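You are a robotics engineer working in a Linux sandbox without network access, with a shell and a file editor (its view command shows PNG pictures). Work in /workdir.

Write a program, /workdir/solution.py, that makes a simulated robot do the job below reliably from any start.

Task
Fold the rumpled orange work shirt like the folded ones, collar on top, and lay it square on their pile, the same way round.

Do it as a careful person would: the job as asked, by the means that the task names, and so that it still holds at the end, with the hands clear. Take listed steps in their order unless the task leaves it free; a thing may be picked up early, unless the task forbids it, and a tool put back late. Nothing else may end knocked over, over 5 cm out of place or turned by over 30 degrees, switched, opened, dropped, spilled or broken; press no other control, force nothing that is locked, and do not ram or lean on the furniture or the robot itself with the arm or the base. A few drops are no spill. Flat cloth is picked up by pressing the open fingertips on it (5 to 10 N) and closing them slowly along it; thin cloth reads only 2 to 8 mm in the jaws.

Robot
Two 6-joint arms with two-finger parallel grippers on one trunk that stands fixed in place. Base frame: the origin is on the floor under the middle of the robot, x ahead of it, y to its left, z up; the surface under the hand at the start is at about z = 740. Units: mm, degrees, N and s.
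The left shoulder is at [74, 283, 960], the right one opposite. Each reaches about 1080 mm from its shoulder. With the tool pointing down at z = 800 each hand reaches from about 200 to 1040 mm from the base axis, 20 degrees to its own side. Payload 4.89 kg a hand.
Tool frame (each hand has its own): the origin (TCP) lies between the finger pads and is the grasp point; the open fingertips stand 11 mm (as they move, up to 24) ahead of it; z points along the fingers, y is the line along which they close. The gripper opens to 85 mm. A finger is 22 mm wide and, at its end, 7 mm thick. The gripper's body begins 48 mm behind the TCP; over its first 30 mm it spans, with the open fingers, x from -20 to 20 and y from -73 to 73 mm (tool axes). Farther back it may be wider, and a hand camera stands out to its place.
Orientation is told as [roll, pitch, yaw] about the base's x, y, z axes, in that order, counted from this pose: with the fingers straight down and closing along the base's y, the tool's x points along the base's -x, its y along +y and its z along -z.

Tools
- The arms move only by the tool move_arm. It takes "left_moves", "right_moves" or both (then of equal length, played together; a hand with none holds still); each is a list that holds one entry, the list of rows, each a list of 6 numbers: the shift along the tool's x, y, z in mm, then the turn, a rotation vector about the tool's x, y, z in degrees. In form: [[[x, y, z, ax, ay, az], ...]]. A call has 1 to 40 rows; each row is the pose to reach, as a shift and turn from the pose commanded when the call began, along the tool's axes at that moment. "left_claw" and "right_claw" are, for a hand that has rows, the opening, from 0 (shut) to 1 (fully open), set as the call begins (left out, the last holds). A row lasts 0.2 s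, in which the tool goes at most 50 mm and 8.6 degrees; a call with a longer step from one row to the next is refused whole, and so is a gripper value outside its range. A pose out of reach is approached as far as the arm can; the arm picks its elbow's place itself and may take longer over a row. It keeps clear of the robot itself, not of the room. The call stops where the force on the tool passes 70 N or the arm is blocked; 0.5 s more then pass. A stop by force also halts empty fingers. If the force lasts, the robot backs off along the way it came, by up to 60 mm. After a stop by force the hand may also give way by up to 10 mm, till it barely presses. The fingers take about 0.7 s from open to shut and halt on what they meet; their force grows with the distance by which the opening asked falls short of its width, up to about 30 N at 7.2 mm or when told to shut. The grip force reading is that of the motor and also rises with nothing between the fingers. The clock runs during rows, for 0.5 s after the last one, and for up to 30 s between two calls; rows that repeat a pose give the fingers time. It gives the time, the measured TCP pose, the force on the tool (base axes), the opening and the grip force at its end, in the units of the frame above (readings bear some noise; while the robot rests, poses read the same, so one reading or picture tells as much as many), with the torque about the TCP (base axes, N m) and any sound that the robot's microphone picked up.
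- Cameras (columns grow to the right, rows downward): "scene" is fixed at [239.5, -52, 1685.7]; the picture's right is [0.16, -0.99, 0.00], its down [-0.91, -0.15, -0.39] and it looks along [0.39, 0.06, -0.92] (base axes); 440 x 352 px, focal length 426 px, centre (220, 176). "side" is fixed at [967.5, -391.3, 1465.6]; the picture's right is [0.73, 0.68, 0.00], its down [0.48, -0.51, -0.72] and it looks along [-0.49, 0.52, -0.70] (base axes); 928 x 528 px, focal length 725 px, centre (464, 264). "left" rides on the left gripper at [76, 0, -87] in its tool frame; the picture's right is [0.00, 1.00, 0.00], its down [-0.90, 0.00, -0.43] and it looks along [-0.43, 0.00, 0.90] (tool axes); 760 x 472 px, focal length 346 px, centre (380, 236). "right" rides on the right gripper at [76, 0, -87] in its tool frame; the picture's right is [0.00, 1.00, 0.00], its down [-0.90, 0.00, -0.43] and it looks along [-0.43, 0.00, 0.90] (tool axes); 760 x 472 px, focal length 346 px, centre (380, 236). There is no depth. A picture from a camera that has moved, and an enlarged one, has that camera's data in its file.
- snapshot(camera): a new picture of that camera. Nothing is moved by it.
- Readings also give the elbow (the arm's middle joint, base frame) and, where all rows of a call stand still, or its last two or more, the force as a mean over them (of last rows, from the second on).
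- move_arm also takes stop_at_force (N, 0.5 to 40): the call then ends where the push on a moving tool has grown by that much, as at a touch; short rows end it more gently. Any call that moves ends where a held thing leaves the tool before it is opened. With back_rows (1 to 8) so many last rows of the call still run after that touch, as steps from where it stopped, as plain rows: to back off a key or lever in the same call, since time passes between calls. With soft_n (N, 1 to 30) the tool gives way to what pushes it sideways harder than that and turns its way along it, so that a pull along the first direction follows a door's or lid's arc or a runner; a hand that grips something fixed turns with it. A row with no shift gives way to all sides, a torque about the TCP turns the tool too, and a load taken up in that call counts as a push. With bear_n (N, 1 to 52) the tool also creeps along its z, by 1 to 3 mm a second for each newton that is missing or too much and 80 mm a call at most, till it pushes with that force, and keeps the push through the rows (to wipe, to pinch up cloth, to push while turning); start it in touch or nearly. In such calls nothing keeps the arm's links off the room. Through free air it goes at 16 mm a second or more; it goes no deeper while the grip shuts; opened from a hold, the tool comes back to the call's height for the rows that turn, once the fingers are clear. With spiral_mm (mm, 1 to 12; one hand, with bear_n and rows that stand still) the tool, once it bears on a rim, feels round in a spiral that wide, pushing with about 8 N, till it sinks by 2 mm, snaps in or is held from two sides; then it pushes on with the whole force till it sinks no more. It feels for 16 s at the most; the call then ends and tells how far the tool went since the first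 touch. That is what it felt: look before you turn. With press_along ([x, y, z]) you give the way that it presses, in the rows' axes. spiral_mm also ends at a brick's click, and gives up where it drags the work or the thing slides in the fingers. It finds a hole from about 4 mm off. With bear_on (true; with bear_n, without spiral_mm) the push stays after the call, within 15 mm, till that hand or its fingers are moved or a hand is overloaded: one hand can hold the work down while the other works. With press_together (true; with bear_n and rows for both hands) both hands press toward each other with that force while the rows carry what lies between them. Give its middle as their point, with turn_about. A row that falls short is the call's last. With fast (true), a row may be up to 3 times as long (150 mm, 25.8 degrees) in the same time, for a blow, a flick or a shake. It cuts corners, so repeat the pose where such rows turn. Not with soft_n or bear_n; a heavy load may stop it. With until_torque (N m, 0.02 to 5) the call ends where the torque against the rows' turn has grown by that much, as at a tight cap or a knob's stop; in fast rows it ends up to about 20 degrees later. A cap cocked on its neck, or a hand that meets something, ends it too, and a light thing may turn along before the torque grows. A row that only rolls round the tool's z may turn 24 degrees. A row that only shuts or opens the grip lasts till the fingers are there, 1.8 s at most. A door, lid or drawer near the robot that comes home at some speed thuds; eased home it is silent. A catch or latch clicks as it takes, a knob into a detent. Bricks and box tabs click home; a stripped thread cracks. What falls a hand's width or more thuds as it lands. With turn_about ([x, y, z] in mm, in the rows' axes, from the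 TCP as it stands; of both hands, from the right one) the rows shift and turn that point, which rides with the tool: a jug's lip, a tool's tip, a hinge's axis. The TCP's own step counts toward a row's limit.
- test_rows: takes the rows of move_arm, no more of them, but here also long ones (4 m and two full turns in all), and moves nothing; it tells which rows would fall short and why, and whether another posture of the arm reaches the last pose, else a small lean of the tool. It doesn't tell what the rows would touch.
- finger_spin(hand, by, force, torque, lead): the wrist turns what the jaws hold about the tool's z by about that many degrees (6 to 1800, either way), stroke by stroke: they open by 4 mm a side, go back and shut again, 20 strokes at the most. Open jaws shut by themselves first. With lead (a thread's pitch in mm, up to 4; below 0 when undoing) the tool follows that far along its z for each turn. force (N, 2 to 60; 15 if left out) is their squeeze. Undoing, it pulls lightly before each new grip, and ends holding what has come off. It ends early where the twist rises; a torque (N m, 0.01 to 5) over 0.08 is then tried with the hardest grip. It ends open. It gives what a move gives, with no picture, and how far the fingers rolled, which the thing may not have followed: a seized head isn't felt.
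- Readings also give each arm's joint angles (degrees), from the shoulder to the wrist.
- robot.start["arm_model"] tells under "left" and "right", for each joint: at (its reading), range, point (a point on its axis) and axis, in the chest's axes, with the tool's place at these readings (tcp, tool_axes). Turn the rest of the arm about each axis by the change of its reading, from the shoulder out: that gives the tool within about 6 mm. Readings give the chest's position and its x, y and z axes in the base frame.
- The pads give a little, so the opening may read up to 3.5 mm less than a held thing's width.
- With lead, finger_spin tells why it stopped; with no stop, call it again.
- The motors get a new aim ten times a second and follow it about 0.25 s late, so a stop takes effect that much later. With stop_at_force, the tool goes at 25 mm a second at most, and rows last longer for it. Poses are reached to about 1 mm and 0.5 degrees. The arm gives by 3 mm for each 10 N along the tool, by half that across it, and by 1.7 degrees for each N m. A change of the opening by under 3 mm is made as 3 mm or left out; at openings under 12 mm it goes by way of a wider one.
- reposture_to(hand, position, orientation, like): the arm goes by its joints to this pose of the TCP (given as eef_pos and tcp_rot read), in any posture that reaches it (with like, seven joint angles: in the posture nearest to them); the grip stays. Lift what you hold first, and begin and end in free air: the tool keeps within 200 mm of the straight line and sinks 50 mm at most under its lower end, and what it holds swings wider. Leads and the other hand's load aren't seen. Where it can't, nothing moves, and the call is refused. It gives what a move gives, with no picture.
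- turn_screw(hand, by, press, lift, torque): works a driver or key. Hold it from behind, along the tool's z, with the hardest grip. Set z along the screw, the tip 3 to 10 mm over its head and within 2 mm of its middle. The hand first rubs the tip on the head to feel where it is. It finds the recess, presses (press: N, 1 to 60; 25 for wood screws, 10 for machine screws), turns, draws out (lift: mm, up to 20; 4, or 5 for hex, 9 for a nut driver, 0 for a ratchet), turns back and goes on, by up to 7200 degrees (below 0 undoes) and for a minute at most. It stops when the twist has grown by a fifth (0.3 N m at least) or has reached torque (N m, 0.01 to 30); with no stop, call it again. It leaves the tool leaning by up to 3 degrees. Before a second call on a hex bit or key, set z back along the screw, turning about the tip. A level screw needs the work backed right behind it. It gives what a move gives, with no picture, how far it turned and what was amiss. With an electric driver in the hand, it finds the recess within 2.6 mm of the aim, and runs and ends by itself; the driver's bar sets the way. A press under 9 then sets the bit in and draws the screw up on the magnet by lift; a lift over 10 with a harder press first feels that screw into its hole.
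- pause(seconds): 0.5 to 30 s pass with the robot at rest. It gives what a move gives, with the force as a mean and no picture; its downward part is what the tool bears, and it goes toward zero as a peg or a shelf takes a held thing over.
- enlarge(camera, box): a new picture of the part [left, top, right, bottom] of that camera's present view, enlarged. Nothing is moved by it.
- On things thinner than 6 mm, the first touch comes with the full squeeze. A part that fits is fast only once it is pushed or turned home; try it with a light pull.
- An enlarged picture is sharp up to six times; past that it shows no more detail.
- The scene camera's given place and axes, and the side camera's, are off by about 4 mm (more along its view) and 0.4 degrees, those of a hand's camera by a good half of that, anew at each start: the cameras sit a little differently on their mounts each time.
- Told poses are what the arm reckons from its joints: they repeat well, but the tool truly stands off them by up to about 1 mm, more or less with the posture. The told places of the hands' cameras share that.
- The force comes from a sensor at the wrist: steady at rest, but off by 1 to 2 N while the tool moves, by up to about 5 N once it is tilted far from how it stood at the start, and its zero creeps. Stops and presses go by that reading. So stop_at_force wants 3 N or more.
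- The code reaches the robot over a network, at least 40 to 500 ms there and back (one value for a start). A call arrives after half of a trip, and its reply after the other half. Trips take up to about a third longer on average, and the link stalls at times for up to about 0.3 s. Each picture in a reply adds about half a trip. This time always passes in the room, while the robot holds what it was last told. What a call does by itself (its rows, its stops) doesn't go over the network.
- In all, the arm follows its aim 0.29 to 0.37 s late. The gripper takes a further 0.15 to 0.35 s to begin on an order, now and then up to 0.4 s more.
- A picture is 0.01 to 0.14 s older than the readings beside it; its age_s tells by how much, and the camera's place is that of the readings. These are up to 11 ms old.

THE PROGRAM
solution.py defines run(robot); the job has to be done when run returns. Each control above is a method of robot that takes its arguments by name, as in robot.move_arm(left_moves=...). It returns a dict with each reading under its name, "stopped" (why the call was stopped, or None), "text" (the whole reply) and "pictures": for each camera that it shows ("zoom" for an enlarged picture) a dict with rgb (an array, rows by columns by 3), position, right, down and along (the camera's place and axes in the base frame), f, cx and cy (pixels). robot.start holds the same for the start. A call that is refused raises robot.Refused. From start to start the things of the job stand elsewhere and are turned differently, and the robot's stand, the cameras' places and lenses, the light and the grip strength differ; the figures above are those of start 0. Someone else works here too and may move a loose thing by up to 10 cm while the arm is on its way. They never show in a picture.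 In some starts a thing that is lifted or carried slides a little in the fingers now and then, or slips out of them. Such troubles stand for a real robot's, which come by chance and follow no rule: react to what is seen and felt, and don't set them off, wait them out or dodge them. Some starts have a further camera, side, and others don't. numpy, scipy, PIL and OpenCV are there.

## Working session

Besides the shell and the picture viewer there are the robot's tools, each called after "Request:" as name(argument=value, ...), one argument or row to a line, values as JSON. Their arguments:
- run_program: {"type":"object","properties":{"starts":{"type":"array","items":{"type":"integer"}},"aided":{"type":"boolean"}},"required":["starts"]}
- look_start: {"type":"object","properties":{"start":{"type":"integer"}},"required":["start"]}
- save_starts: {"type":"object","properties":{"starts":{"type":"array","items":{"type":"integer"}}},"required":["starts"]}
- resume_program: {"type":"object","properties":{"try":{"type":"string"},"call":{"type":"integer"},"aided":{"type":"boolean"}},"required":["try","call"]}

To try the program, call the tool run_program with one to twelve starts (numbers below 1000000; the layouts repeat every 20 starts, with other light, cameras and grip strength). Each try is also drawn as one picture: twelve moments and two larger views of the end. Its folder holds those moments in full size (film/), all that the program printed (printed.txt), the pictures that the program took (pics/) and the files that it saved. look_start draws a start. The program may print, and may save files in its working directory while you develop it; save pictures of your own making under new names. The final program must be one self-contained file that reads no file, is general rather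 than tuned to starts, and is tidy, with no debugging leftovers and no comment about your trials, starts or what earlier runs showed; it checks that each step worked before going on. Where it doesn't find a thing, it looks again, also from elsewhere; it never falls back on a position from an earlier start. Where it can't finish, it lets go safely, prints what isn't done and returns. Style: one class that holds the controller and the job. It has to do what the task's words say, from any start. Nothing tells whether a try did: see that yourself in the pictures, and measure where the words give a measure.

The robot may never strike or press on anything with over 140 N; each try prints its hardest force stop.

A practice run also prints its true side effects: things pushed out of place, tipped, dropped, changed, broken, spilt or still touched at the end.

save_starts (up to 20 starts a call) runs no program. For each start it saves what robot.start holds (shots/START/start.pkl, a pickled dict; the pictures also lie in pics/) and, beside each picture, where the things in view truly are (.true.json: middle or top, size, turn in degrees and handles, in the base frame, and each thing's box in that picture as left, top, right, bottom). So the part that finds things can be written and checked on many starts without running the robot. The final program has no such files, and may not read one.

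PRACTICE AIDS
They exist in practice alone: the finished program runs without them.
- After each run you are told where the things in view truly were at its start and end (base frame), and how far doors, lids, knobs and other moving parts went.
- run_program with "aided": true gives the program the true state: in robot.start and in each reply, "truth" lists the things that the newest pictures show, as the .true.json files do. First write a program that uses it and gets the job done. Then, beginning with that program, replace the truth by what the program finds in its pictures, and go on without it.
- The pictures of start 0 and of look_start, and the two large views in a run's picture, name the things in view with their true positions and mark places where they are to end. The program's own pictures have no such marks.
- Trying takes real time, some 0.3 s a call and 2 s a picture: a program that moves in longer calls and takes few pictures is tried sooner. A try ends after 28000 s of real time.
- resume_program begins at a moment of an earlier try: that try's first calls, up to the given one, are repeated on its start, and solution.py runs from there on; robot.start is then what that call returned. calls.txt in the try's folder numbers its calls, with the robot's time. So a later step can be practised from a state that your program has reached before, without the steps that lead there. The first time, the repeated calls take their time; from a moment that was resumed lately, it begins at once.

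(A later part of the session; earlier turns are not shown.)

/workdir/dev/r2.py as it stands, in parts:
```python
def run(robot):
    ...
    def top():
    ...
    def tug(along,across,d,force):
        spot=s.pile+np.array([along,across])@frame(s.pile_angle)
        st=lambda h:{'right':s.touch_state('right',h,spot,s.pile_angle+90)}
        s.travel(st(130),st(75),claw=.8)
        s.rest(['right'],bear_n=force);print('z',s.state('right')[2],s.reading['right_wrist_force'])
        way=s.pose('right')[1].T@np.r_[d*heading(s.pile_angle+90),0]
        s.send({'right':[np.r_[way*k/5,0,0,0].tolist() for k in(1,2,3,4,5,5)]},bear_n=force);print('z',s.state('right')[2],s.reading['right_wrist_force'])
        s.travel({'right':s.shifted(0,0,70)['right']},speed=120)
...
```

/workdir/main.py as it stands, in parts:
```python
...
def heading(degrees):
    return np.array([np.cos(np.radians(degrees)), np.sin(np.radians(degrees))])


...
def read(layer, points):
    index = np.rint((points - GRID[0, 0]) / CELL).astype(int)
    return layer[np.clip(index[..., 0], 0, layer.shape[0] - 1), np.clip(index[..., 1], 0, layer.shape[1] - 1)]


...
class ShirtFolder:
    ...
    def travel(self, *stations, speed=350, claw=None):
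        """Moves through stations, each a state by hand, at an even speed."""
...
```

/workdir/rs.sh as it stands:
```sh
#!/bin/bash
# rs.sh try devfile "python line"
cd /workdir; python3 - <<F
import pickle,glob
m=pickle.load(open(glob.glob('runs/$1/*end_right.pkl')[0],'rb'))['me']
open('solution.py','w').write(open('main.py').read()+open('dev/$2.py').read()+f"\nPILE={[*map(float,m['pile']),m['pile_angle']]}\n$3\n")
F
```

Request:
resume_program(
  try="041_start999903",
  call=79,
  aided=true,
)

```text
start 999903: the program crashed; ended at 147 s after 2 calls; force stops 0; side effects: none; picture: runs/042_start999903/film.png
truly, at the start (base frame, mm): orange work shirt middle [665.0, 62.0, 759.0], its own corners (two of the hem, then the upper outer ends) [[965.0, 296.0, 742.0], [884.0, -188.0, 742.0], [593.0, -83.0, 741.0], [486.0, 249.0, 741.0]], the middle of its top edge [512.0, -74.0, 747.0], 52% lying open; folded work shirt middle [774.0, -449.0, 769.0], turned -98.0 degrees; folded work shirt middle [778.0, -448.0, 749.0], turned -101.0 degrees
truly, at the end (base frame, mm): orange work shirt middle [754.0, -461.0, 796.0], its own corners (two of the hem, then the upper outer ends) [[897.0, -429.0, 789.0], [851.0, -564.0, 799.0], [845.0, -481.0, 787.0], [858.0, -488.0, 790.0]], the middle of its top edge [928.0, -496.0, 787.0], 27% lying open
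Traceback (most recent call last):
  File "solution.py", line 816, in run
    top()
    ~~~^^
  File "solution.py", line 803, in top
    print('mid',f(t[0]['centre']),'neck',f(t[0]['neck']),'own',f(t[0]['own_corners']),'rect',f(t[0]['corners']),t[0]['top_z'],t[1]['centre'])
                ~^^^^^^^^^^^^^^^^
  File "solution.py", line 802, in <lambda>
    f=lambda v:((np.array(v)[...,:2]-t[1]['centre'][:2])@frame(t[1]['yaw']+90).T).round().astype(int).tolist()
                                     ~^^^
IndexError: list index out of range
```

View /workdir/runs/042_start999903/look.png

```text
The path /workdir/runs/042_start999903/look.png does not exist. Please provide a valid path.
```

```bash
cd /workdir && sed -i "s/t\[1\]\['centre'\]\[:2\]/s.pile/; s/t\[1\]\['yaw'\]+90/s.pile_angle/; s/,t\[1\]\['centre'\])/)/" dev/r2.py && ./rs.sh 041_start999903 r2 "TUGS=[(70,85,22,4),(-100,100,8,4)]"
```

```text
(no output)
```

Request:
resume_program(
  try="041_start999903",
  call=79,
  aided=true,
)

```text
start 999903: the program ran to its end; ended at 165 s after 14 calls; force stops 0; side effects: none; picture: runs/043_start999903/film.png
truly, at the start (base frame, mm): orange work shirt middle [665.0, 62.0, 759.0], its own corners (two of the hem, then the upper outer ends) [[965.0, 296.0, 742.0], [884.0, -188.0, 742.0], [593.0, -83.0, 741.0], [486.0, 249.0, 741.0]], the middle of its top edge [512.0, -74.0, 747.0], 52% lying open; folded work shirt middle [774.0, -449.0, 769.0], turned -98.0 degrees; folded work shirt middle [778.0, -448.0, 749.0], turned -101.0 degrees
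truly, at the end (base frame, mm): orange work shirt middle [754.0, -461.0, 796.0], its own corners (two of the hem, then the upper outer ends) [[897.0, -429.0, 789.0], [851.0, -564.0, 799.0], [845.0, -481.0, 787.0], [858.0, -488.0, 790.0]], the middle of its top edge [928.0, -496.0, 787.0], 27% lying open
mid [-15, -10] neck [162, -20] own [[122, 42], [95, -99], [78, -17], [92, -22]] rect [[139, -161], [171, 84], [-156, 131], [-179, -127]] 827.0
z 814.0003221321855 [0.2, 0.0, 0.5]
z 804.5003221321855 [0.1, -0.6, -0.2]
mid [-15, -10] neck [162, -20] own [[122, 42], [95, -99], [78, -17], [92, -22]] rect [[139, -161], [171, 84], [-156, 131], [-179, -127]] 827.0
z 813.5003221321855 [0.4, 0.0, 0.3]
z 804.1003221321855 [0.1, -0.2, 0.0]
mid [-15, -10] neck [162, -20] own [[122, 42], [95, -99], [78, -17], [92, -22]] rect [[139, -161], [171, 84], [-156, 131], [-179, -127]] 827.0
```

View /workdir/runs/043_start999903/look.png

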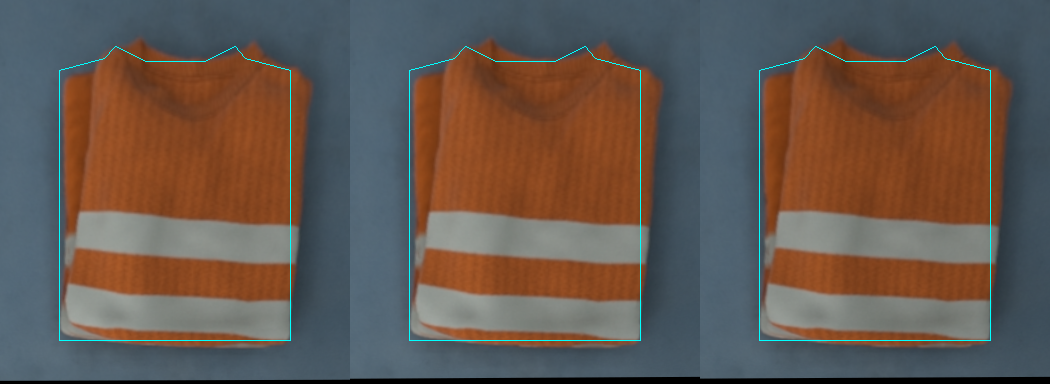

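```bash
cd /workdir && python3 - <<'E'
s=open('dev/r2.py').read()
s=s.replace("s.travel(st(130),st(75),claw=.8)","s.travel(st(150),st(90),claw=.8);s.travel(st(42),speed=60)")
s=s.replace("    top()\n    for a","""    def side():
        ac=heading(s.pile_angle+90)
        s.travel({'right':np.r_[s.pile-330*ac,1000,s.pile_angle+90,40*ac]},{'right':np.r_[s.pile-300*ac,770,s.pile_angle+90,80*ac]+[0,0,90,0,0,0]})
        im=robot.snapshot(camera='right')['pictures']['right']['rgb'];ims.append(cv2.resize(im,(620,384))[::-1,::-1])
        s.travel({'right':np.r_[s.pile-330*ac,1000,s.pile_angle+90,40*ac]})
    side();top()
    for a""")
open('dev/r2.py','w').write(s.replace("s.pile_angle+90,80*ac]+[0,0,90,0,0,0]","s.pile_angle+90,60*ac]+[0,0,75,0,0,0]"))
E
./rs.sh 041_start999903 r2 "TUGS=[(70,85,22,4),(-100,100,8,4)]"
```

```text
(no output)
```

Request:
resume_program(
  try="041_start999903",
  call=79,
  aided=true,
)

```text
start 999903: the program crashed; ended at 148 s after 1 calls; force stops 0; side effects: none; picture: runs/044_start999903/film.png
truly, at the start (base frame, mm): orange work shirt middle [665.0, 62.0, 759.0], its own corners (two of the hem, then the upper outer ends) [[965.0, 296.0, 742.0], [884.0, -188.0, 742.0], [593.0, -83.0, 741.0], [486.0, 249.0, 741.0]], the middle of its top edge [512.0, -74.0, 747.0], 52% lying open; folded work shirt middle [774.0, -449.0, 769.0], turned -98.0 degrees; folded work shirt middle [778.0, -448.0, 749.0], turned -101.0 degrees
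truly, at the end (base frame, mm): orange work shirt middle [754.0, -461.0, 796.0], its own corners (two of the hem, then the upper outer ends) [[897.0, -429.0, 789.0], [851.0, -564.0, 799.0], [845.0, -481.0, 787.0], [858.0, -488.0, 790.0]], the middle of its top edge [928.0, -496.0, 787.0], 27% lying open; folded work shirt middle [774.0, -449.0, 769.0], turned -98.0 degrees; folded work shirt middle [778.0, -448.0, 749.0], turned -101.0 degrees
Traceback (most recent call last):
  File "solution.py", line 821, in run
    side();top()
    ~~~~^^
  File "solution.py", line 818, in side
    s.travel({'right':np.r_[s.pile-330*ac,1000,s.pile_angle+90,40*ac]},{'right':np.r_[s.pile-300*ac,770,s.pile_angle+90,60*ac]+[0,0,75,0,0,0]})
    ~~~~~~~~^^^^^^^^^^^^^^^^^^^^^^^^^^^^^^^^^^^^^^^^^^^^^^^^^^^^^^^^^^^^^^^^^^^^^^^^^^^^^^^^^^^^^^^^^^^^^^^^^^^^^^^^^^^^^^^^^^^^^^^^^^^^^^^^^^^
  File "solution.py", line 262, in travel
    self.carry(keys, claw)
    ~~~~~~~~~~^^^^^^^^^^^^
  File "solution.py", line 250, in carry
    self.play({hand: np.array([np.interp(rows, times, column) for column in way.T]).T
    ~~~~~~~~~^^^^^^^^^^^^^^^^^^^^^^^^^^^^^^^^^^^^^^^^^^^^^^^^^^^^^^^^^^^^^^^^^^^^^^^^
  File "solution.py", line 242, in play
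    self.send(rows, claw, fast=True)
    ~~~~~~~~~^^^^^^^^^^^^^^^^^^^^^^^
  File "solution.py", line 217, in send
    raise RuntimeError(self.reading["stopped"])
RuntimeError: stopped in row 11 (right hand): the arm was blocked (forearm on something outside); the commanded pose is now the measured one
```

View /workdir/runs/044_start999903/look.png

```text
The path /workdir/runs/044_start999903/look.png does not exist. Please provide a valid path.
```

```bash
cd /workdir && python3 - <<'E'
s=open('dev/r2.py').read()
i,j=s.index("    def side():"),s.index("    side();top()")
s=s[:i]+"""    def side():
        ac=heading(s.pile_angle+90)
        s.travel({'left':np.r_[s.pile+330*ac,1000,s.pile_angle-90,-40*ac]},{'left':np.r_[s.pile+300*ac,850,s.pile_angle-90,-72*ac]})
        im=robot.snapshot(camera='left')['pictures']['left']['rgb'][60:360,140:620];ims.append(cv2.resize(im,(620,384))[::-1,::-1])
        s.travel({'left':np.r_[s.pile+400*ac,1000,s.pile_angle-90,-40*ac]})
"""+s[j:]
open('dev/r2.py','w').write(s)
E
./rs.sh 041_start999903 r2 "TUGS=[(70,85,22,4),(-100,100,8,4)]"
```

```text
(no output)
```

Request:
resume_program(
  try="041_start999903",
  call=79,
  aided=true,
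)

```text
start 999903: the program ran to its end; ended at 173 s after 19 calls; force stops 0; side effects: none; picture: runs/045_start999903/film.png
truly, at the start (base frame, mm): orange work shirt middle [665.0, 62.0, 759.0], its own corners (two of the hem, then the upper outer ends) [[965.0, 296.0, 742.0], [884.0, -188.0, 742.0], [593.0, -83.0, 741.0], [486.0, 249.0, 741.0]], the middle of its top edge [512.0, -74.0, 747.0], 52% lying open; folded work shirt middle [774.0, -449.0, 769.0], turned -98.0 degrees; folded work shirt middle [778.0, -448.0, 749.0], turned -101.0 degrees
truly, at the end (base frame, mm): orange work shirt middle [756.0, -456.0, 795.0], its own corners (two of the hem, then the upper outer ends) [[897.0, -427.0, 787.0], [851.0, -564.0, 799.0], [846.0, -480.0, 787.0], [861.0, -479.0, 791.0]], the middle of its top edge [931.0, -486.0, 784.0], 27% lying open
mid [-15, -10] neck [162, -20] own [[122, 42], [95, -99], [78, -17], [92, -22]] rect [[139, -161], [171, 84], [-156, 131], [-179, -127]] 827.0
z 783.1004653002649 [-0.3, 0.1, 3.6]
z 780.1002863392116 [0.2, -1.0, 1.1]
mid [-14, -6] neck [164, -10] own [[122, 44], [96, -98], [79, -16], [93, -13]] rect [[143, -150], [171, 96], [-156, 131], [-176, -122]] 823.0
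z 782.8000715850209 [0.0, -0.2, 2.1]
z 781.1002863392116 [-0.4, -2.5, 2.8]
mid [-14, -5] neck [164, -10] own [[122, 44], [95, -99], [79, -16], [93, -13]] rect [[143, -150], [172, 96], [-157, 133], [-176, -121]] 824.0
```

View /workdir/runs/045_start999903/look.png

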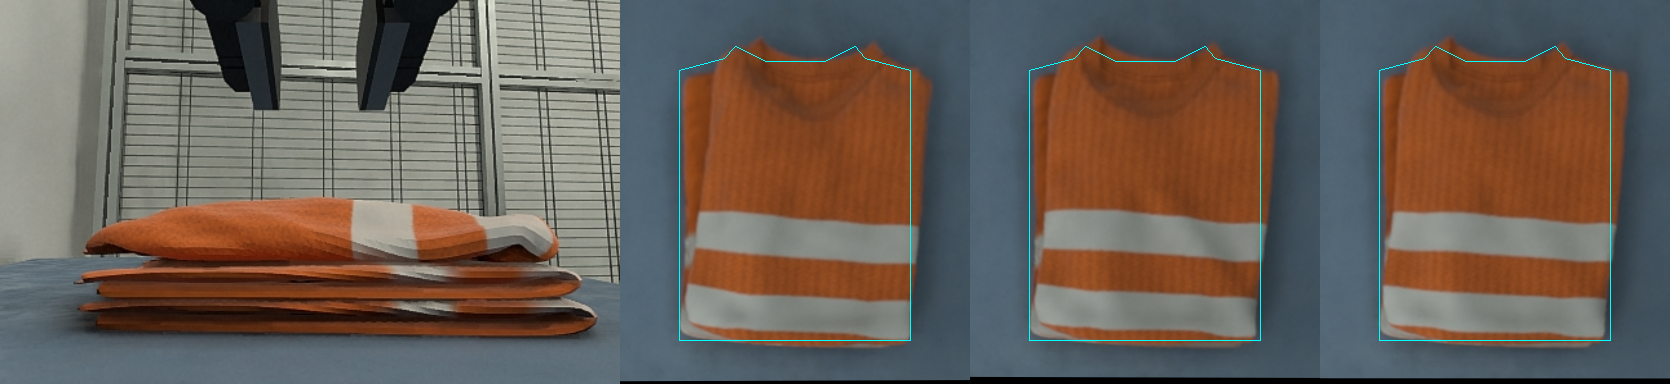

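```bash
cd /workdir && ./rs.sh 040_start6000 r2 "TUGS=[(60,-70,-30,7),(60,-70,-22,7)]"
```

```text
(no output)
```

Request:
resume_program(
  try="040_start6000",
  call=60,
  aided=true,
)

```text
start 6000: the program ran to its end; ended at 150 s after 19 calls; force stops 0; side effects: none; picture: runs/046_start6000/film.png
truly, at the start (base frame, mm): orange work shirt middle [629.0, 27.0, 759.0], its own corners (two of the hem, then the upper outer ends) [[885.0, 308.0, 742.0], [886.0, -183.0, 742.0], [582.0, -128.0, 741.0], [421.0, 181.0, 741.0]], the middle of its top edge [500.0, -132.0, 747.0], 52% lying open; folded work shirt middle [710.0, -471.0, 769.0], turned -97.0 degrees; folded work shirt middle [715.0, -471.0, 749.0], turned -99.0 degrees
truly, at the end (base frame, mm): orange work shirt middle [701.0, -475.0, 792.0], its own corners (two of the hem, then the upper outer ends) [[830.0, -329.0, 769.0], [818.0, -606.0, 788.0], [792.0, -513.0, 785.0], [812.0, -487.0, 787.0]], the middle of its top edge [878.0, -504.0, 781.0], 30% lying open
mid [-11, 17] neck [171, 25] own [[105, 155], [125, -82], [86, -5], [103, 26]] rect [[162, -113], [141, 173], [-171, 138], [-171, -126]] 818.0
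z 782.1001789623616 [-1.3, -0.2, 3.3]
z 780.2008948027586 [0.1, 5.3, 6.9]
mid [-9, 6] neck [172, 2] own [[105, 156], [124, -106], [87, -19], [104, 10]] rect [[160, -140], [141, 168], [-166, 135], [-173, -127]] 823.0
z 781.0006442599553 [-0.7, 0.0, 3.2]
z 779.8003221321854 [-0.6, 6.1, 6.9]
mid [-7, -3] neck [172, -13] own [[106, 156], [123, -121], [88, -31], [105, -3]] rect [[156, -158], [139, 165], [-161, 129], [-174, -129]] 825.0
```

View /workdir/runs/046_start6000/look.png

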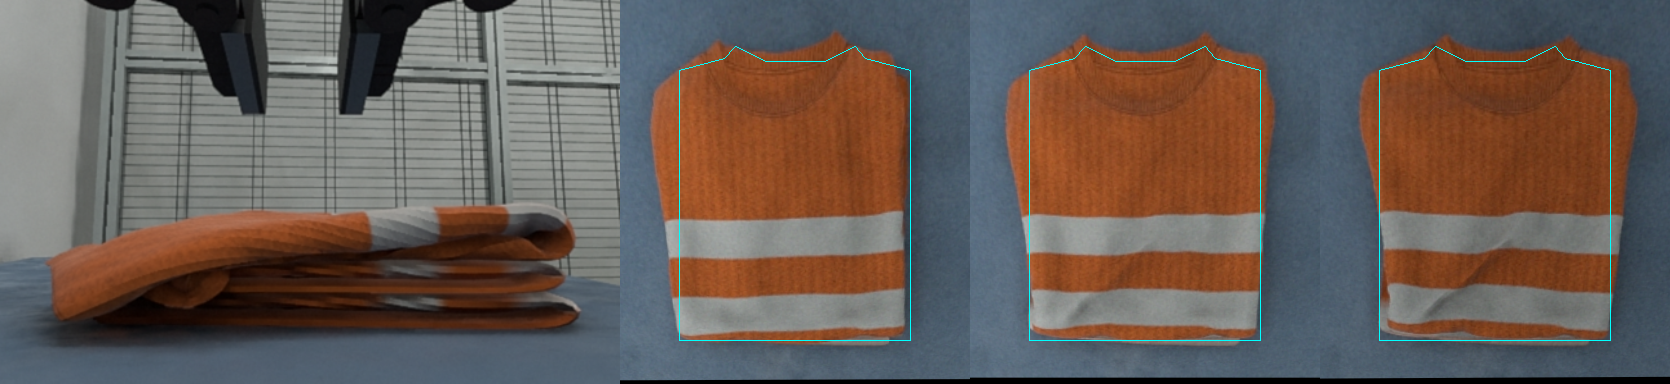

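```bash
cd /workdir && cat main.py
```

```text
"""Fold the rumpled work shirt and lay it on the pile of folded ones.

The shirt is handled three times, always with both hands:
1. It is lifted by the hem corners and swung out face up across the table, collar to the right.
2. It is lifted along one side fold and let down in a loop, which tucks both sides under.
3. The strip is lifted along its half fold and swung out over the pile, collar on top.

A hand's state is [x, y, z, yaw, lean_x, lean_y]: the place of the shut fingertips, the turn about
the fingers, and the degrees by which they point toward +x and +y instead of straight down.
A plan is a picture redrawn as seen from above: a dict of arrays over GRID.
"""
from contextlib import suppress

import cv2
import numpy as np
from scipy.spatial.distance import cdist
from scipy.spatial.transform import Rotation

HANDS = ("left", "right")
SIDE = {"left": 1, "right": -1}
ARM_BASE = {"left": np.array([60.0, 420.0, 960.0]), "right": np.array([60.0, -420.0, 960.0])}
UPPER_ARM, FOREARM, WRIST_OFFSET, WRIST_LINK, HAND_LENGTH = 425, 392, 134, 100, 266
LONGEST_STRETCH = 795
TOOL_DOWN = np.diag([-1.0, 1.0, -1.0])
TIP = 23.5
ROW = 0.2

TABLE = 740.0
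PILE_TOP = 779.0
HEM_WIDTH = 490.0
STRIPE_MARGIN = 8
# The way to the collar once the sides are folded; a little askew, for the left wrist's sake.
STRIP_ANGLE = -78
# Outline of a folded shirt: along it (toward the collar) and across it.
FOLDED = np.array([(-178, -139), (145, -139), (160, -85), (174, -72), (156, -35),
                   (156, 35), (174, 72), (160, 85), (145, 139), (-178, 139)], float)
# The grips on the half fold: how far from the strip's sides, their inward lean, and the angle by which they
# sweep the sides back, so that the chest hangs rounded outward and takes no pleat.
INSET = {"left": 68, "right": 70}
SPLAY = {"left": 17, "right": 16}
SWEEP = {"left": 17, "right": 12}
TOE_IN = 7
# Row by row, the hands' way that swings the halved strip forward: along the pile, height over it.
SWING = [(-100, 410), (-10, 400), (-145, 390), (-205, 362), (-132, 365), (-3, 320), (-12, 415),
         (-3, 280), (-3, 148), (-42, 100)]

CELL = 2.0
GRID = np.stack(np.meshgrid(np.arange(60, 1260, CELL), np.arange(-900, 960, CELL), indexing="ij"), axis=-1)


def heading(degrees):
    return np.array([np.cos(np.radians(degrees)), np.sin(np.radians(degrees))])


def bearing(vector):
    return np.degrees(np.arctan2(vector[1], vector[0]))


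def frame(degrees):
    return np.array([heading(degrees), heading(degrees + 90)])


def bar_turn(left, right):
    """The way that someone faces who holds these two points in the left and the right hand."""
    return bearing((left - right)[:2] @ frame(90).T)


def grow(mask, radius):
    """Widens a mask by radius (mm), or narrows it where that is negative."""
    if radius < 0:
        return ~grow(~mask, -radius)
    return cv2.distanceTransform((~mask).astype(np.uint8), cv2.DIST_L2, 5) <= radius / CELL


def bridged(orange):
    """The mask with the gaps that the stripes leave filled in."""
    return grow(grow(orange, 32), -32) | orange


def read(layer, points):
    index = np.rint((points - GRID[0, 0]) / CELL).astype(int)
    return layer[np.clip(index[..., 0], 0, layer.shape[0] - 1), np.clip(index[..., 1], 0, layer.shape[1] - 1)]


def outline(mask, tolerance):
    contours = cv2.findContours(mask.astype(np.uint8), cv2.RETR_EXTERNAL, cv2.CHAIN_APPROX_NONE)[0]
    if not contours:
        raise RuntimeError("the shirt is not in view")
    vertices = cv2.approxPolyDP(max(contours, key=len), tolerance / CELL, True)[:, 0]
    return GRID[vertices[:, 1], vertices[:, 0]]


def extent(points, places):
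    """The lowest and the highest second coordinate of the points at each given first coordinate."""
    cuts = [points[np.abs(points[:, 0] - place) <= CELL, 1] for place in places]
    return np.array([(cut.min(), cut.max()) if len(cut) else (np.nan, np.nan) for cut in cuts]).T


def fit_line(x, y):
    """Slope and offset; NaN where most of y is missing."""
    known = ~np.isnan(y)
    return np.polyfit(x[known], y[known], 1) if known.mean() > 0.5 else (np.nan, np.nan)


class ShirtFolder:
    def __init__(self, robot):
        self.robot = robot
        self.mishaps = (RuntimeError, robot.Refused)
        self.reading = robot.start
        self.yaw = {hand: float(robot.start[hand + "_tcp_rot"][2]) for hand in HANDS}
        self.pile = self.pile_angle = self.pile_side = None
        self.table_edge = self.held = None
        self.spread_x = self.collar_y = self.shirt_place = self.allowance = None

    # ---- Arm geometry

    @staticmethod
    def tool_axes(yaw, lean):
        tilt = Rotation.from_rotvec([lean[1], -lean[0], 0], degrees=True)
        return (tilt * Rotation.from_euler("z", yaw, degrees=True)).as_matrix() @ TOOL_DOWN

    def pose(self, hand):
        turn = Rotation.from_euler("xyz", self.reading[hand + "_tcp_rot"], degrees=True)
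        return np.array(self.reading[hand + "_eef_pos"], float), turn.as_matrix() @ TOOL_DOWN

    def state(self, hand):
        tcp, axes = self.pose(hand)
        fingers = axes[:, 2]
        lean = heading(bearing(fingers)) * np.degrees(np.arccos(np.clip(-fingers[2], -1, 1)))
        yaw = bearing(-(self.tool_axes(0, lean) @ TOOL_DOWN).T @ axes[:, 0])
        yaw = self.yaw[hand] + (yaw - self.yaw[hand] + 180) % 360 - 180
        return np.r_[tcp + TIP * fingers, yaw, lean]

    @staticmethod
    def wrist(hand, tip, fingers):
        """For each direction of the fingers: the three wrist joints from the arm's base, and the arm's normal."""
        last = tip - HAND_LENGTH * fingers - ARM_BASE[hand]
        offset = WRIST_OFFSET * SIDE[hand]
        pan = np.arctan2(last[:, 1], last[:, 0]) + np.arcsin(np.clip(offset / np.hypot(*last[:, :2].T), -1, 1))
        normal = np.c_[-np.sin(pan), np.cos(pan), 0 * pan]
        link = np.cross(fingers, normal)
        middle = last - WRIST_LINK * link / np.linalg.norm(link, axis=1, keepdims=True)
        return middle + offset * normal, middle, last, normal

    def stretch(self, hand, tip, leans):
        """For each lean: how far the upper arm and the forearm have to reach together."""
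        leans = np.radians(np.atleast_2d(leans))
        tilt = np.linalg.norm(leans, axis=1, keepdims=True)
        fingers = np.c_[leans * np.sinc(tilt / np.pi), -np.cos(tilt)]
        return np.linalg.norm(self.wrist(hand, tip, fingers)[0], axis=1)

    def within_reach(self, hand, states):
        """The states with as much outward lean added as they need, eased in and out along the way."""
        states = np.array(states, float)
        outward = np.array([heading(bearing(state[:3] - ARM_BASE[hand])) for state in states])
        needed = []
        for state, way in zip(states, outward):
            stretch = self.stretch(hand, state[:3], state[4:] + np.arange(95)[:, None] * way)
            needed.append(np.argmax(stretch <= max(LONGEST_STRETCH, stretch.min() + 5)))
        index = np.arange(len(states))
        states[:, 4:] += (needed - 7 * np.abs(index[:, None] - index)).max(axis=1)[:, None] * outward
        return states

    def arm_spheres(self, hand, tcp, axes):
        """Rows of [x, y, z, radius] that cover the arm."""
        first, middle, last, normal = (v[0] for v in self.wrist(hand, tcp + TIP * axes[:, 2], axes[None, :, 2]))
        span = np.linalg.norm(first)
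        bend = np.arccos(np.clip((UPPER_ARM ** 2 + span ** 2 - FOREARM ** 2) / (2 * UPPER_ARM * span), -1, 1))
        elbow = Rotation.from_rotvec(-bend * normal).apply(first * UPPER_ARM / span)
        aside = -138 * SIDE[hand] * normal
        palm, camera, pads = tcp - ARM_BASE[hand] + np.array([[0, 0, -80], [76, 0, -87], [0, 0, 5]]) @ axes.T
        links = [(aside, elbow + aside, 58), (elbow + 1.2 * aside, elbow, 60), (elbow, first, 45),
                 (palm, camera, 20), (palm, pads, 25)]
        links += [(a + 22 * (a - b) / np.linalg.norm(a - b), b, 42)
                  for a, b in ((first, middle), (middle, last), (last, palm))]
        return np.vstack([np.c_[ARM_BASE[hand] + np.linspace(a, b, 12), [radius] * 12] for a, b, radius in links])

    def clearance(self, poses):
        left, right = (self.arm_spheres(hand, *poses.get(hand, self.pose(hand))) for hand in HANDS)
        return (cdist(left[:, :3], right[:, :3]) - left[:, 3:] - right[:, 3]).min()

    def touch_state(self, hand, height, spot, yaw, tilt=0.0):
        """The state with both fingertips this high over spot: it leans only about their closing line."""
        along = heading(yaw)
        tilts = tilt + np.sign(along @ (spot - ARM_BASE[hand][:2])) * np.arange(46)
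        stretch = self.stretch(hand, np.r_[spot, TABLE], tilts[:, None] * along)
        tilt = tilts[np.argmax(stretch <= max(LONGEST_STRETCH - 3, stretch.min() + 1))]
        to_pad_middle = 8 * np.clip(tilt / 10, -1, 1) * along
        return np.r_[spot + to_pad_middle, TABLE + height + 11 * abs(np.sin(np.radians(tilt))), yaw, tilt * along]

    def swept_state(self, hand, tip, lean, facing, sweep):
        """The state that holds cloth across the way facing, its outer side swept back by sweep."""
        state = self.within_reach(hand, [np.r_[tip, 0, lean]])[0]
        ahead = heading(facing) @ (self.tool_axes(0, state[4:]) @ TOOL_DOWN)[:2, :2]
        aside = np.arccos(min(np.sin(np.radians(sweep)) / np.linalg.norm(ahead), 1))
        state[3] = bearing(ahead) - SIDE[hand] * np.degrees(aside)
        return state

    def view_state(self, hand, target, yaw, distance):
        """The state from which the hand's camera sees target beside the fingers."""
        outward = heading(bearing(target - ARM_BASE[hand][:2]))
        for tilt in range(45):
            tip = np.r_[target, TABLE] - self.tool_axes(yaw, tilt * outward) @ [55 - 0.19 * distance, 0, distance]
            if self.stretch(hand, tip, tilt * outward)[0] < LONGEST_STRETCH - 20:
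                break
        return np.r_[tip, yaw, tilt * outward]

    # ---- Moving

    def send(self, rows, claw=None, **options):
        for hand, moves in rows.items():
            options[hand + "_moves"] = [moves]
            if claw is not None:
                options[hand + "_claw"] = float(claw)
        self.reading = self.robot.move_arm(**options)
        if self.reading["stopped"]:
            raise RuntimeError(self.reading["stopped"])

    def rest(self, hands, rows=1, claw=None, **options):
        self.send({hand: [[0.0] * 6] * rows for hand in hands}, claw, **options)

    def play(self, tracks, claw=None):
        """Moves each hand through its states, one a row."""
        poses = {}
        for hand, states in tracks.items():
            axes, poses[hand] = self.pose(hand)[1], []
            for state in self.within_reach(hand, states):
                turn = Rotation.from_matrix(axes.T @ self.tool_axes(state[3], state[4:])).as_rotvec()
                turn /= max(1, np.linalg.norm(turn) / np.radians(20))
                axes = axes @ Rotation.from_rotvec(turn).as_matrix()
                poses[hand].append((state[:3] - TIP * axes[:, 2], axes))
        steps = [dict(zip(poses, step)) for step in zip(*poses.values())]
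        if min(map(self.clearance, steps)) < min(10, self.clearance({}) - 2):
            raise RuntimeError("the arms would come too close to each other")
        for first in range(0, len(steps), 40):
            rows = {}
            for hand, track in poses.items():
                tcp, axes = self.pose(hand)
                rows[hand] = [np.r_[axes.T @ (place - tcp),
                                    Rotation.from_matrix(axes.T @ turn).as_rotvec(degrees=True)].tolist()
                              for place, turn in track[first:first + 40]]
            self.send(rows, claw, fast=True)
        self.yaw.update({hand: states[-1][3] for hand, states in tracks.items()})

    def carry(self, keys, claw=None):
        """Moves through keys, each a pair of the seconds that it takes and the state to reach by hand."""
        times = np.cumsum([0] + [seconds for seconds, _ in keys])
        rows = np.arange(ROW, times[-1] + ROW / 2, ROW)
        ways = {hand: np.array([self.state(hand)] + [states[hand] for _, states in keys]) for hand in keys[0][1]}
        self.play({hand: np.array([np.interp(rows, times, column) for column in way.T]).T
                   for hand, way in ways.items()}, claw)

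    def travel(self, *stations, speed=350, claw=None):
        """Moves through stations, each a state by hand, at an even speed."""
        keys, before = [], {hand: self.state(hand) for hand in HANDS}
        for station in stations:
            steps = np.array([np.subtract(station[hand], before[hand]) for hand in station])
            seconds = max(np.linalg.norm(steps[:, :3], axis=1).max() / speed,
                          np.linalg.norm(steps[:, 3:], axis=1).max() / 65)
            keys.append(((seconds // ROW + 1) * ROW, station))
            before = station
        self.carry(keys, claw)

    def shifted(self, x, y, z):
        return {hand: self.state(hand) + [x, y, z, 0, 0, 0] for hand in HANDS}

    def parked(self):
        """Where each hand is out of the other's way."""
        return {"left": [self.spread_x, 780, 1150, -45, 0, 0], "right": [self.spread_x - 100, -450, 1150, -45, 0, 0]}

    def level(self, z):
        self.travel({hand: np.r_[self.state(hand)[:2], z, self.state(hand)[3:]] for hand in HANDS})

    # ---- Gripping

    def holding(self):
        return [hand for hand in HANDS if 0.5 < self.reading[hand + "_opening"] < 16]

    def check_grips(self):
        if len(self.holding()) < 2:
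            raise RuntimeError("the shirt slipped out of a hand")

    def squeeze(self, hand):
        """Jaws may halt early on a soft bundle; they are eased and shut again till they press."""
        for _ in range(5):
            opening = self.reading[hand + "_opening"]
            if opening < 0.5 or self.reading[hand + "_finger_force"] > 11:
                return
            self.rest([hand], claw=(opening + 5) / 85)
            self.rest([hand], claw=0)

    def pinch(self, grips, claw, least, height=2, force=5.5):
        """Gathers cloth at grips (spot, yaw and maybe tilt, by hand); anew where the jaws hold less than least."""
        for attempt in range(3):
            above, near, on = ({hand: self.touch_state(hand, height + gap, *grip) for hand, grip in grips.items()}
                               for gap in (50, 14, -0.5))
            self.travel(above, near, speed=250, claw=claw + 0.06 * attempt)
            self.travel(on, speed=30)
            downward = -sum(self.pose(hand)[1][2] for hand in grips)
            press = {"bear_n": force, "press_along": (downward / np.linalg.norm(downward)).tolist()}
            self.rest(grips, **press)
            self.rest(grips, claw=0, **press)
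            for hand in grips:
                self.squeeze(hand)
            if not set(grips) <= set(self.holding()):
                raise RuntimeError("a pinch caught no cloth")
< truncated lines 308-547 >
...    slope, aside = fit_line(places, sides.mean(axis=0))
            centre = centre + np.array([lower - 10, aside]) @ frame(angle)
            angle += (skew + np.degrees(np.arctan(slope))) / 2
        width = np.ptp(sides[:, :2].mean(axis=1))
        if not 230 < width < 320:
            raise RuntimeError("the shirt is no longer where it was")
        return centre, angle, width

    # ---- The job

    def survey(self):
        """Finds the table's edge and the pile, picks the place to work at, and gives a plan of the table."""
        pictures = [self.robot.start["pictures"][hand] for hand in HANDS]
        for left, right in (((740, 60), (420, -400)), ((520, 300), (750, -450)), ((850, 350), (600, -150))):
            self.travel({"left": self.view_state("left", left, 0, 560),
                         "right": self.view_state("right", right, 0, 600)}, claw=0.5)
            pictures += [self.photo(hand) for hand in HANDS]
            if self.table_edge is None:
                self.find_table_edge(self.plan(pictures[-1], TABLE))
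            plan = self.merge([self.plan(picture, PILE_TOP) for picture in pictures])
            score, self.pile, self.pile_angle = self.match_folded(plan, (640, -200), range(-180, 180, 6), 500, 8)
            if score > 0.62 and self.locate_pile():
                self.pile_side = (self.pile + FOLDED @ frame(self.pile_angle))[:, 1].max()
                self.spread_x, self.collar_y = np.clip(self.table_edge + 290, 590, 690), max(self.pile_side + 10, -165)
                self.shirt_place = np.array([self.spread_x, self.pile_side + 330])
                # The chest falls narrower from a hand that leans far, so a far pile gets a wider strip.
                self.allowance = np.clip((np.linalg.norm(self.pile - ARM_BASE["left"][:2]) - 1040) / 8, 0, 9)
                plan = self.plan(pictures[-2], TABLE + 2)
                return plan if plan["orange"].any() and self.find_hem(plan) else self.overview()
        raise RuntimeError("the pile was not found")

    def locate_pile(self):
        """Measures the pile from straight above; tells whether it was seen clearly."""
        for distance in (520, 600):
            self.travel({"right": self.view_state("right", self.pile, 0, distance)})
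            plan = self.look("right", PILE_TOP - 4)
            _, centre, angle = self.match_folded(plan, self.pile, self.pile_angle + np.arange(-40, 41, 4), 160, 8)
            score, self.pile, self.pile_angle = self.match_folded(plan, centre, angle + np.arange(-4, 4.1, 0.5), 20, 2)
            if score > 0.72:
                return True
        return False

    def spread_by_corners(self, grips):
        """Lays the shirt out by whatever corners show, which brings the others out."""
        self.travel({**self.parked(), **{hand: self.touch_state(hand, 180, *grip) for hand, grip in grips.items()}})
        self.pinch(grips, claw=0.55, least=2.7, height=6)
        self.level(TABLE + 300)
        half = self.tauten(2.5, 470) if len(grips) == 2 else 0
        if half > 185:
            self.lay_out(min(half, 235))
        else:
            self.put_down()

    def spread_by_hem(self, corners, facing, face_up):
        turn = bar_turn(corners["left"], corners["right"])
        self.travel({hand: self.view_state(hand, corners[hand], turn, 170) for hand in HANDS})
        grips = {}
        for hand in HANDS:
            side = -SIDE[hand] if face_up else SIDE[hand]
            corner, facing_there = self.find_corner(self.look(hand, TABLE + 2), corners[hand], facing, side)
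            grips[hand] = (corner - np.array([16, 25 * side]) @ frame(facing_there), turn + facing_there - facing)
        self.pinch(grips, claw=0.58, least=2.7)
        twist = 0 if face_up else 50
        lifted = self.shifted(*-60 * heading(facing), 150)
        self.travel(self.shifted(*-10 * heading(facing), 50),
                    {hand: np.r_[lifted[hand][:3], turn - twist * SIDE[hand], 0, 0] for hand in HANDS}, speed=200)
        self.lay_out(self.tauten(2.5, 470), twist)

    def lay_out(self, half, twist=0):
        """Hangs up what the hands hold, half to each side of their middle, and trails it out toward the left."""
        def bar(y, height, left_lean, right_lean, turn=-90, raised=12):
            x = self.spread_x + 0.5 * min(turn + 90, 60) - max(220 - half, 0) * np.clip(y / 650, 0, 1)
            left, right = np.array([x, y]) + np.outer([half, -half], heading(turn + 90))
            outward = heading(bearing(left - ARM_BASE["left"][:2]))
            return {"left": np.r_[left, TABLE + height + raised, turn - twist, left_lean * outward],
                    "right": np.r_[right[0], min(right[1], 555), TABLE + height, turn + twist, 0, right_lean]}

        collar = self.collar_y
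        self.shirt_place = np.array([self.spread_x, collar + 355])
        front = max(collar + 90, -10 - 1.5 * (690 - self.spread_x))
        turn = bar_turn(self.state("left"), self.state("right"))
        self.travel(bar(100, 400, 10, 10, (turn - 30) / 2), bar(150, 480, 25, 25, -30))
        self.carry([(1.6, bar(front + 350, 740, 60, 55, -85)), (0.8, bar(front + 370, 735, 70, 55))])
        self.check_grips()
        self.carry([(0.8, bar(front, 720, 75, 55)), (0.2, bar(front, 725, 75, 55)),
                    (0.2, bar(front + 50, 690, 72, 55)), (0.2, bar(front + 80, 597, 66, 55)),
                    (0.2, bar(front + 100, 502, 60, 55)), (0.4, bar(front + 220, 330, 48, 50)),
                    (1.4, bar(collar + 600, 60, 25, 42, raised=0)), (0.6, bar(collar + 680, 18, 20, 40, raised=-6))])
        self.rest(HANDS, claw=0.3)
        self.travel(self.shifted(0, 5, 60), {"left": [self.spread_x + 100, collar + 660, 1050, -90, 20, 0],
                                             "right": [self.spread_x - 150, collar + 330, 920, -45, 0, 30]})

    def trail(self, hand):
        """Hangs the shirt up by one hand and trails it out along the middle of the table."""
        self.shirt_place = np.array([self.spread_x, self.collar_y + 300])
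        self.rest([other for other in HANDS if other != hand], claw=0.5)
        self.level(TABLE + 400)
        self.travel(*({**self.parked(), hand: [self.spread_x, self.collar_y + y, TABLE + height, -45, 0, 0]}
                      for y, height in ((160, 500), (60, 700), (260, 300), (550, 25))), speed=280)

    def fold_sides(self, hem, shoulder):
        """Lifts the shirt along the far side fold and lets it down in a loop that tucks both sides under."""
        def line(out, height, half):
            return {hand: np.r_[self.shirt_place + np.array([-SIDE[hand] * half, 130 + out]) @ frame(STRIP_ANGLE),
                                TABLE + height, STRIP_ANGLE, 0, 0] for hand in HANDS}

        yaw = bearing(shoulder - hem)
        self.pinch({"left": (hem, yaw), "right": (shoulder, yaw)}, claw=0.62, least=2.7)
        self.shirt_place = np.array([max(self.table_edge + 290, 655), max(self.pile_side + 385, 135)])
        self.carry([(0.4, self.shifted(-15, 0, 70)), (1.6, line(85, 490, np.linalg.norm(shoulder - hem) / 2))])
        half = self.tauten(3.5, 650)
        out, height = -387 - 1.2 * self.allowance, 171 + 0.9 * self.allowance
        self.carry([(0.4, line(65, 467, half)), (0.8, line(-55, 367, half)), (1.4, line(-291, 183, half)),
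                    (0.6, line(out, height, half)), (0.2, line(out + 5, height - 5, half)), (1.4, line(-181, 52, half)),
                    (1.2, line(-30, 35, half)), (0.2, line(-5, 24, half)), (0.4, line(0, 14, half - 12))])
        self.rest(HANDS, claw=0.3)
        self.travel(self.shifted(25, 5, 5), self.shifted(30, 6, 70))

    def lean_way(self):
        """The way that the left hand leans over the pile: mostly along the fold, so as not to tip it."""
        return heading(min(bearing(self.pile - ARM_BASE["left"][:2]) - 7, self.pile_angle - 55))

    def half_fold_at(self, place, z, turn, lean=0, sweep=1.0, apart=5):
        """The states that hold the middle of the half fold at place, with the left hand leaning by lean to reach."""
        along, across = frame(turn)
        cramped = np.clip((360 - place[0]) / 100, 0, 1)
        states = {}
        for hand in HANDS:
            spot = place + (self.held[hand] + apart * SIDE[hand]) * across
            tilt = lean * self.lean_way() if lean and hand == "left" else -SIDE[hand] * SPLAY[hand] * across
            states[hand] = self.swept_state(hand, np.r_[spot, z], tilt - 34 * cramped * along, turn,
                                            sweep * SWEEP[hand])
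        return states

    def over_pile(self, along, height, *posture, aside=0):
        place = self.pile + np.array([along, aside - 3]) @ frame(self.pile_angle)
        return self.half_fold_at(place, PILE_TOP + height, self.pile_angle + 1, *posture)

    def lift_half_fold(self, chest):
        """Lifts the strip at its half fold and carries it over the pile."""
        self.travel({"left": self.shifted(0, 80, 0)["left"],
                     "right": self.view_state("right", chest, STRIP_ANGLE, 520)})
        centre, angle, width = self.find_half_fold(self.look("right", TABLE + 10))
        if not self.locate_pile():
            raise RuntimeError("the pile was not found again")
        spots = {hand: centre + SIDE[hand] * (width / 2 - INSET[hand]) * heading(angle + 90) for hand in HANDS}
        lowest_yaw = bearing(spots["left"] - ARM_BASE["left"][:2]) - 156
        grips = {hand: (spots[hand], max(angle - (90 + TOE_IN) * SIDE[hand], lowest_yaw), SPLAY[hand])
                 for hand in HANDS}
        above = {hand: self.touch_state(hand, 100, *grips[hand]) for hand in HANDS}
        self.travel({"left": above["left"] + [0, 60, 160, 30, 0, 0],
                     "right": above["right"] + [0, -200, 160, -30, 0, 0]}, above)
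        self.pinch(grips, claw=0.72, least=4.15, height=4, force=9.5)
        self.held = {hand: (self.state(hand)[:2] - centre) @ heading(angle + 90) for hand in HANDS}
        self.carry([(0.6, self.half_fold_at(centre, 870, angle)),
                    (1.4, self.half_fold_at(centre - [40, 30], 1165, angle)),
                    (1.2, self.half_fold_at((centre + self.pile) / 2 + [-20, 100], 1200, -30)),
                    (1.6, self.over_pile(-130, 410))])

    def stack(self):
        """Swings both hanging halves out over the pile, lays the fold down and lets go."""
        leans = np.arange(15, 73)
        for front in range(50, -91, -5):
            stretch = self.stretch("left", self.over_pile(front, 380)["left"][:3], leans[:, None] * self.lean_way())
            if stretch.min() < LONGEST_STRETCH + 12:
                break
        lean = leans[np.argmax(stretch <= max(LONGEST_STRETCH, stretch.min()))]
        for attempt in range(1):
            swing = [self.over_pile(front + along, height, lean) for along, height in SWING]
            self.travel(swing[0], speed=150)
            self.rest(HANDS, rows=6)
            self.check_grips()
            self.carry([(ROW, states) for states in swing[1:] + [self.over_pile(front - 82, 62, 0.9 * lean, 0.8)]])
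            self.overhang()
        self.carry([(0.8, self.over_pile(-153, 28, lean / 2, 0))])
        self.rest(HANDS, claw=0.25)
        # Hands that part before they are clear would hook the fold over their fingertips.
        self.travel(self.over_pile(-161, 58, lean / 2, 0, 1), self.over_pile(-170, 100, lean / 2, 0, 1), speed=120)
        self.travel({"left": [480, 50, 1000, -70, 0, 0], "right": self.state("right") + [100, -20, 150, -30, 0, 0]},
                    {"left": [520, 250, 1000, -45, 0, 0],
                     "right": self.view_state("right", self.pile, self.pile_angle, 560)})

    def overhang(self):
        return 0

    def follow_pile(self):
        """Looks past the hanging strip at the pile's far part, in case it has been moved meanwhile."""
        plan = self.look("right", PILE_TOP - 4)
        in_view = (GRID - self.state("right")[:2]) @ heading(self.pile_angle) > 130
        plan = {layer: plan[layer] & in_view for layer in ("seen", "orange")}
        _, centre, angle = self.match_folded(plan, self.pile, self.pile_angle + np.arange(-20, 21, 2), 120, 4)
        if np.linalg.norm(centre - self.pile) > 25:
            self.pile, self.pile_angle = centre, angle

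    def inspect(self):
        """What is amiss with the shirt on the pile, or None."""
        local = (GRID - self.pile) @ frame(self.pile_angle).T
        orange = self.look("right", PILE_TOP + 16)["orange"] & (np.abs(local) < 300).all(axis=-1)
        if (np.abs(local[orange]) > np.abs(FOLDED).max(axis=0) + 25).any():
            return "the shirt lies on the pile, but reaches over its edges"
        upper_stripe = local[grow(bridged(orange) & ~orange, -STRIPE_MARGIN) & (local[..., 0] > -105)]
        if len(upper_stripe) * CELL ** 2 < 4500 or not abs(self.stripe_edges(upper_stripe)[2]) < 8:
            return "the shirt lies on the pile, but its chest is not smooth and square"
        return None

    def put_down(self):
        """Lays whatever still hangs in the hands on the table, and lets go."""
        hanging = [hand for hand in self.holding() if self.state(hand)[2] > TABLE + 50]
        if hanging:
            try:
                self.trail(hanging[-1])
            except self.mishaps:
                with suppress(*self.mishaps):
                    self.level(PILE_TOP + 60)
        self.rest(HANDS, claw=0.5)
        self.travel({hand: self.state(hand) + [0, 0, max(950 - self.state(hand)[2], 0), 0, 0, 0] for hand in HANDS})

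    def work(self):
        """Takes the step that the shirt's look calls for till it is on the pile; gives what is undone, or None."""
        plan, failures = self.survey(), 0
        for _ in range(14):
            try:
                chest, side_fold, hem = self.find_chest(plan), self.find_side_fold(plan), self.find_hem(plan)
                if failures < 2 and chest is not None:
                    self.lift_half_fold(chest)
                    self.follow_pile()
                    self.stack()
                    return self.inspect()
                if failures < 2 and side_fold is not None:
                    self.fold_sides(*side_fold)
                elif failures < 2 and hem is not None:
                    self.spread_by_hem(*hem)
                else:
                    self.spread_by_corners(self.find_loose_grips(plan, both_hands=failures % 2 == 0))
                failures = 0
            except self.mishaps as mishap:
                print(f"Laying the shirt down to look again: {mishap}")
                failures += 1
                self.put_down()
            plan = self.overview()
        return "the shirt lies on the table, not folded"


def run(robot):
    try:
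        undone = ShirtFolder(robot).work()
    except (RuntimeError, robot.Refused) as mishap:
        undone = f"the shirt is not folded on the pile: {mishap}"
    print(f"Not done: {undone}" if undone else "The shirt lies folded on the pile.")
```

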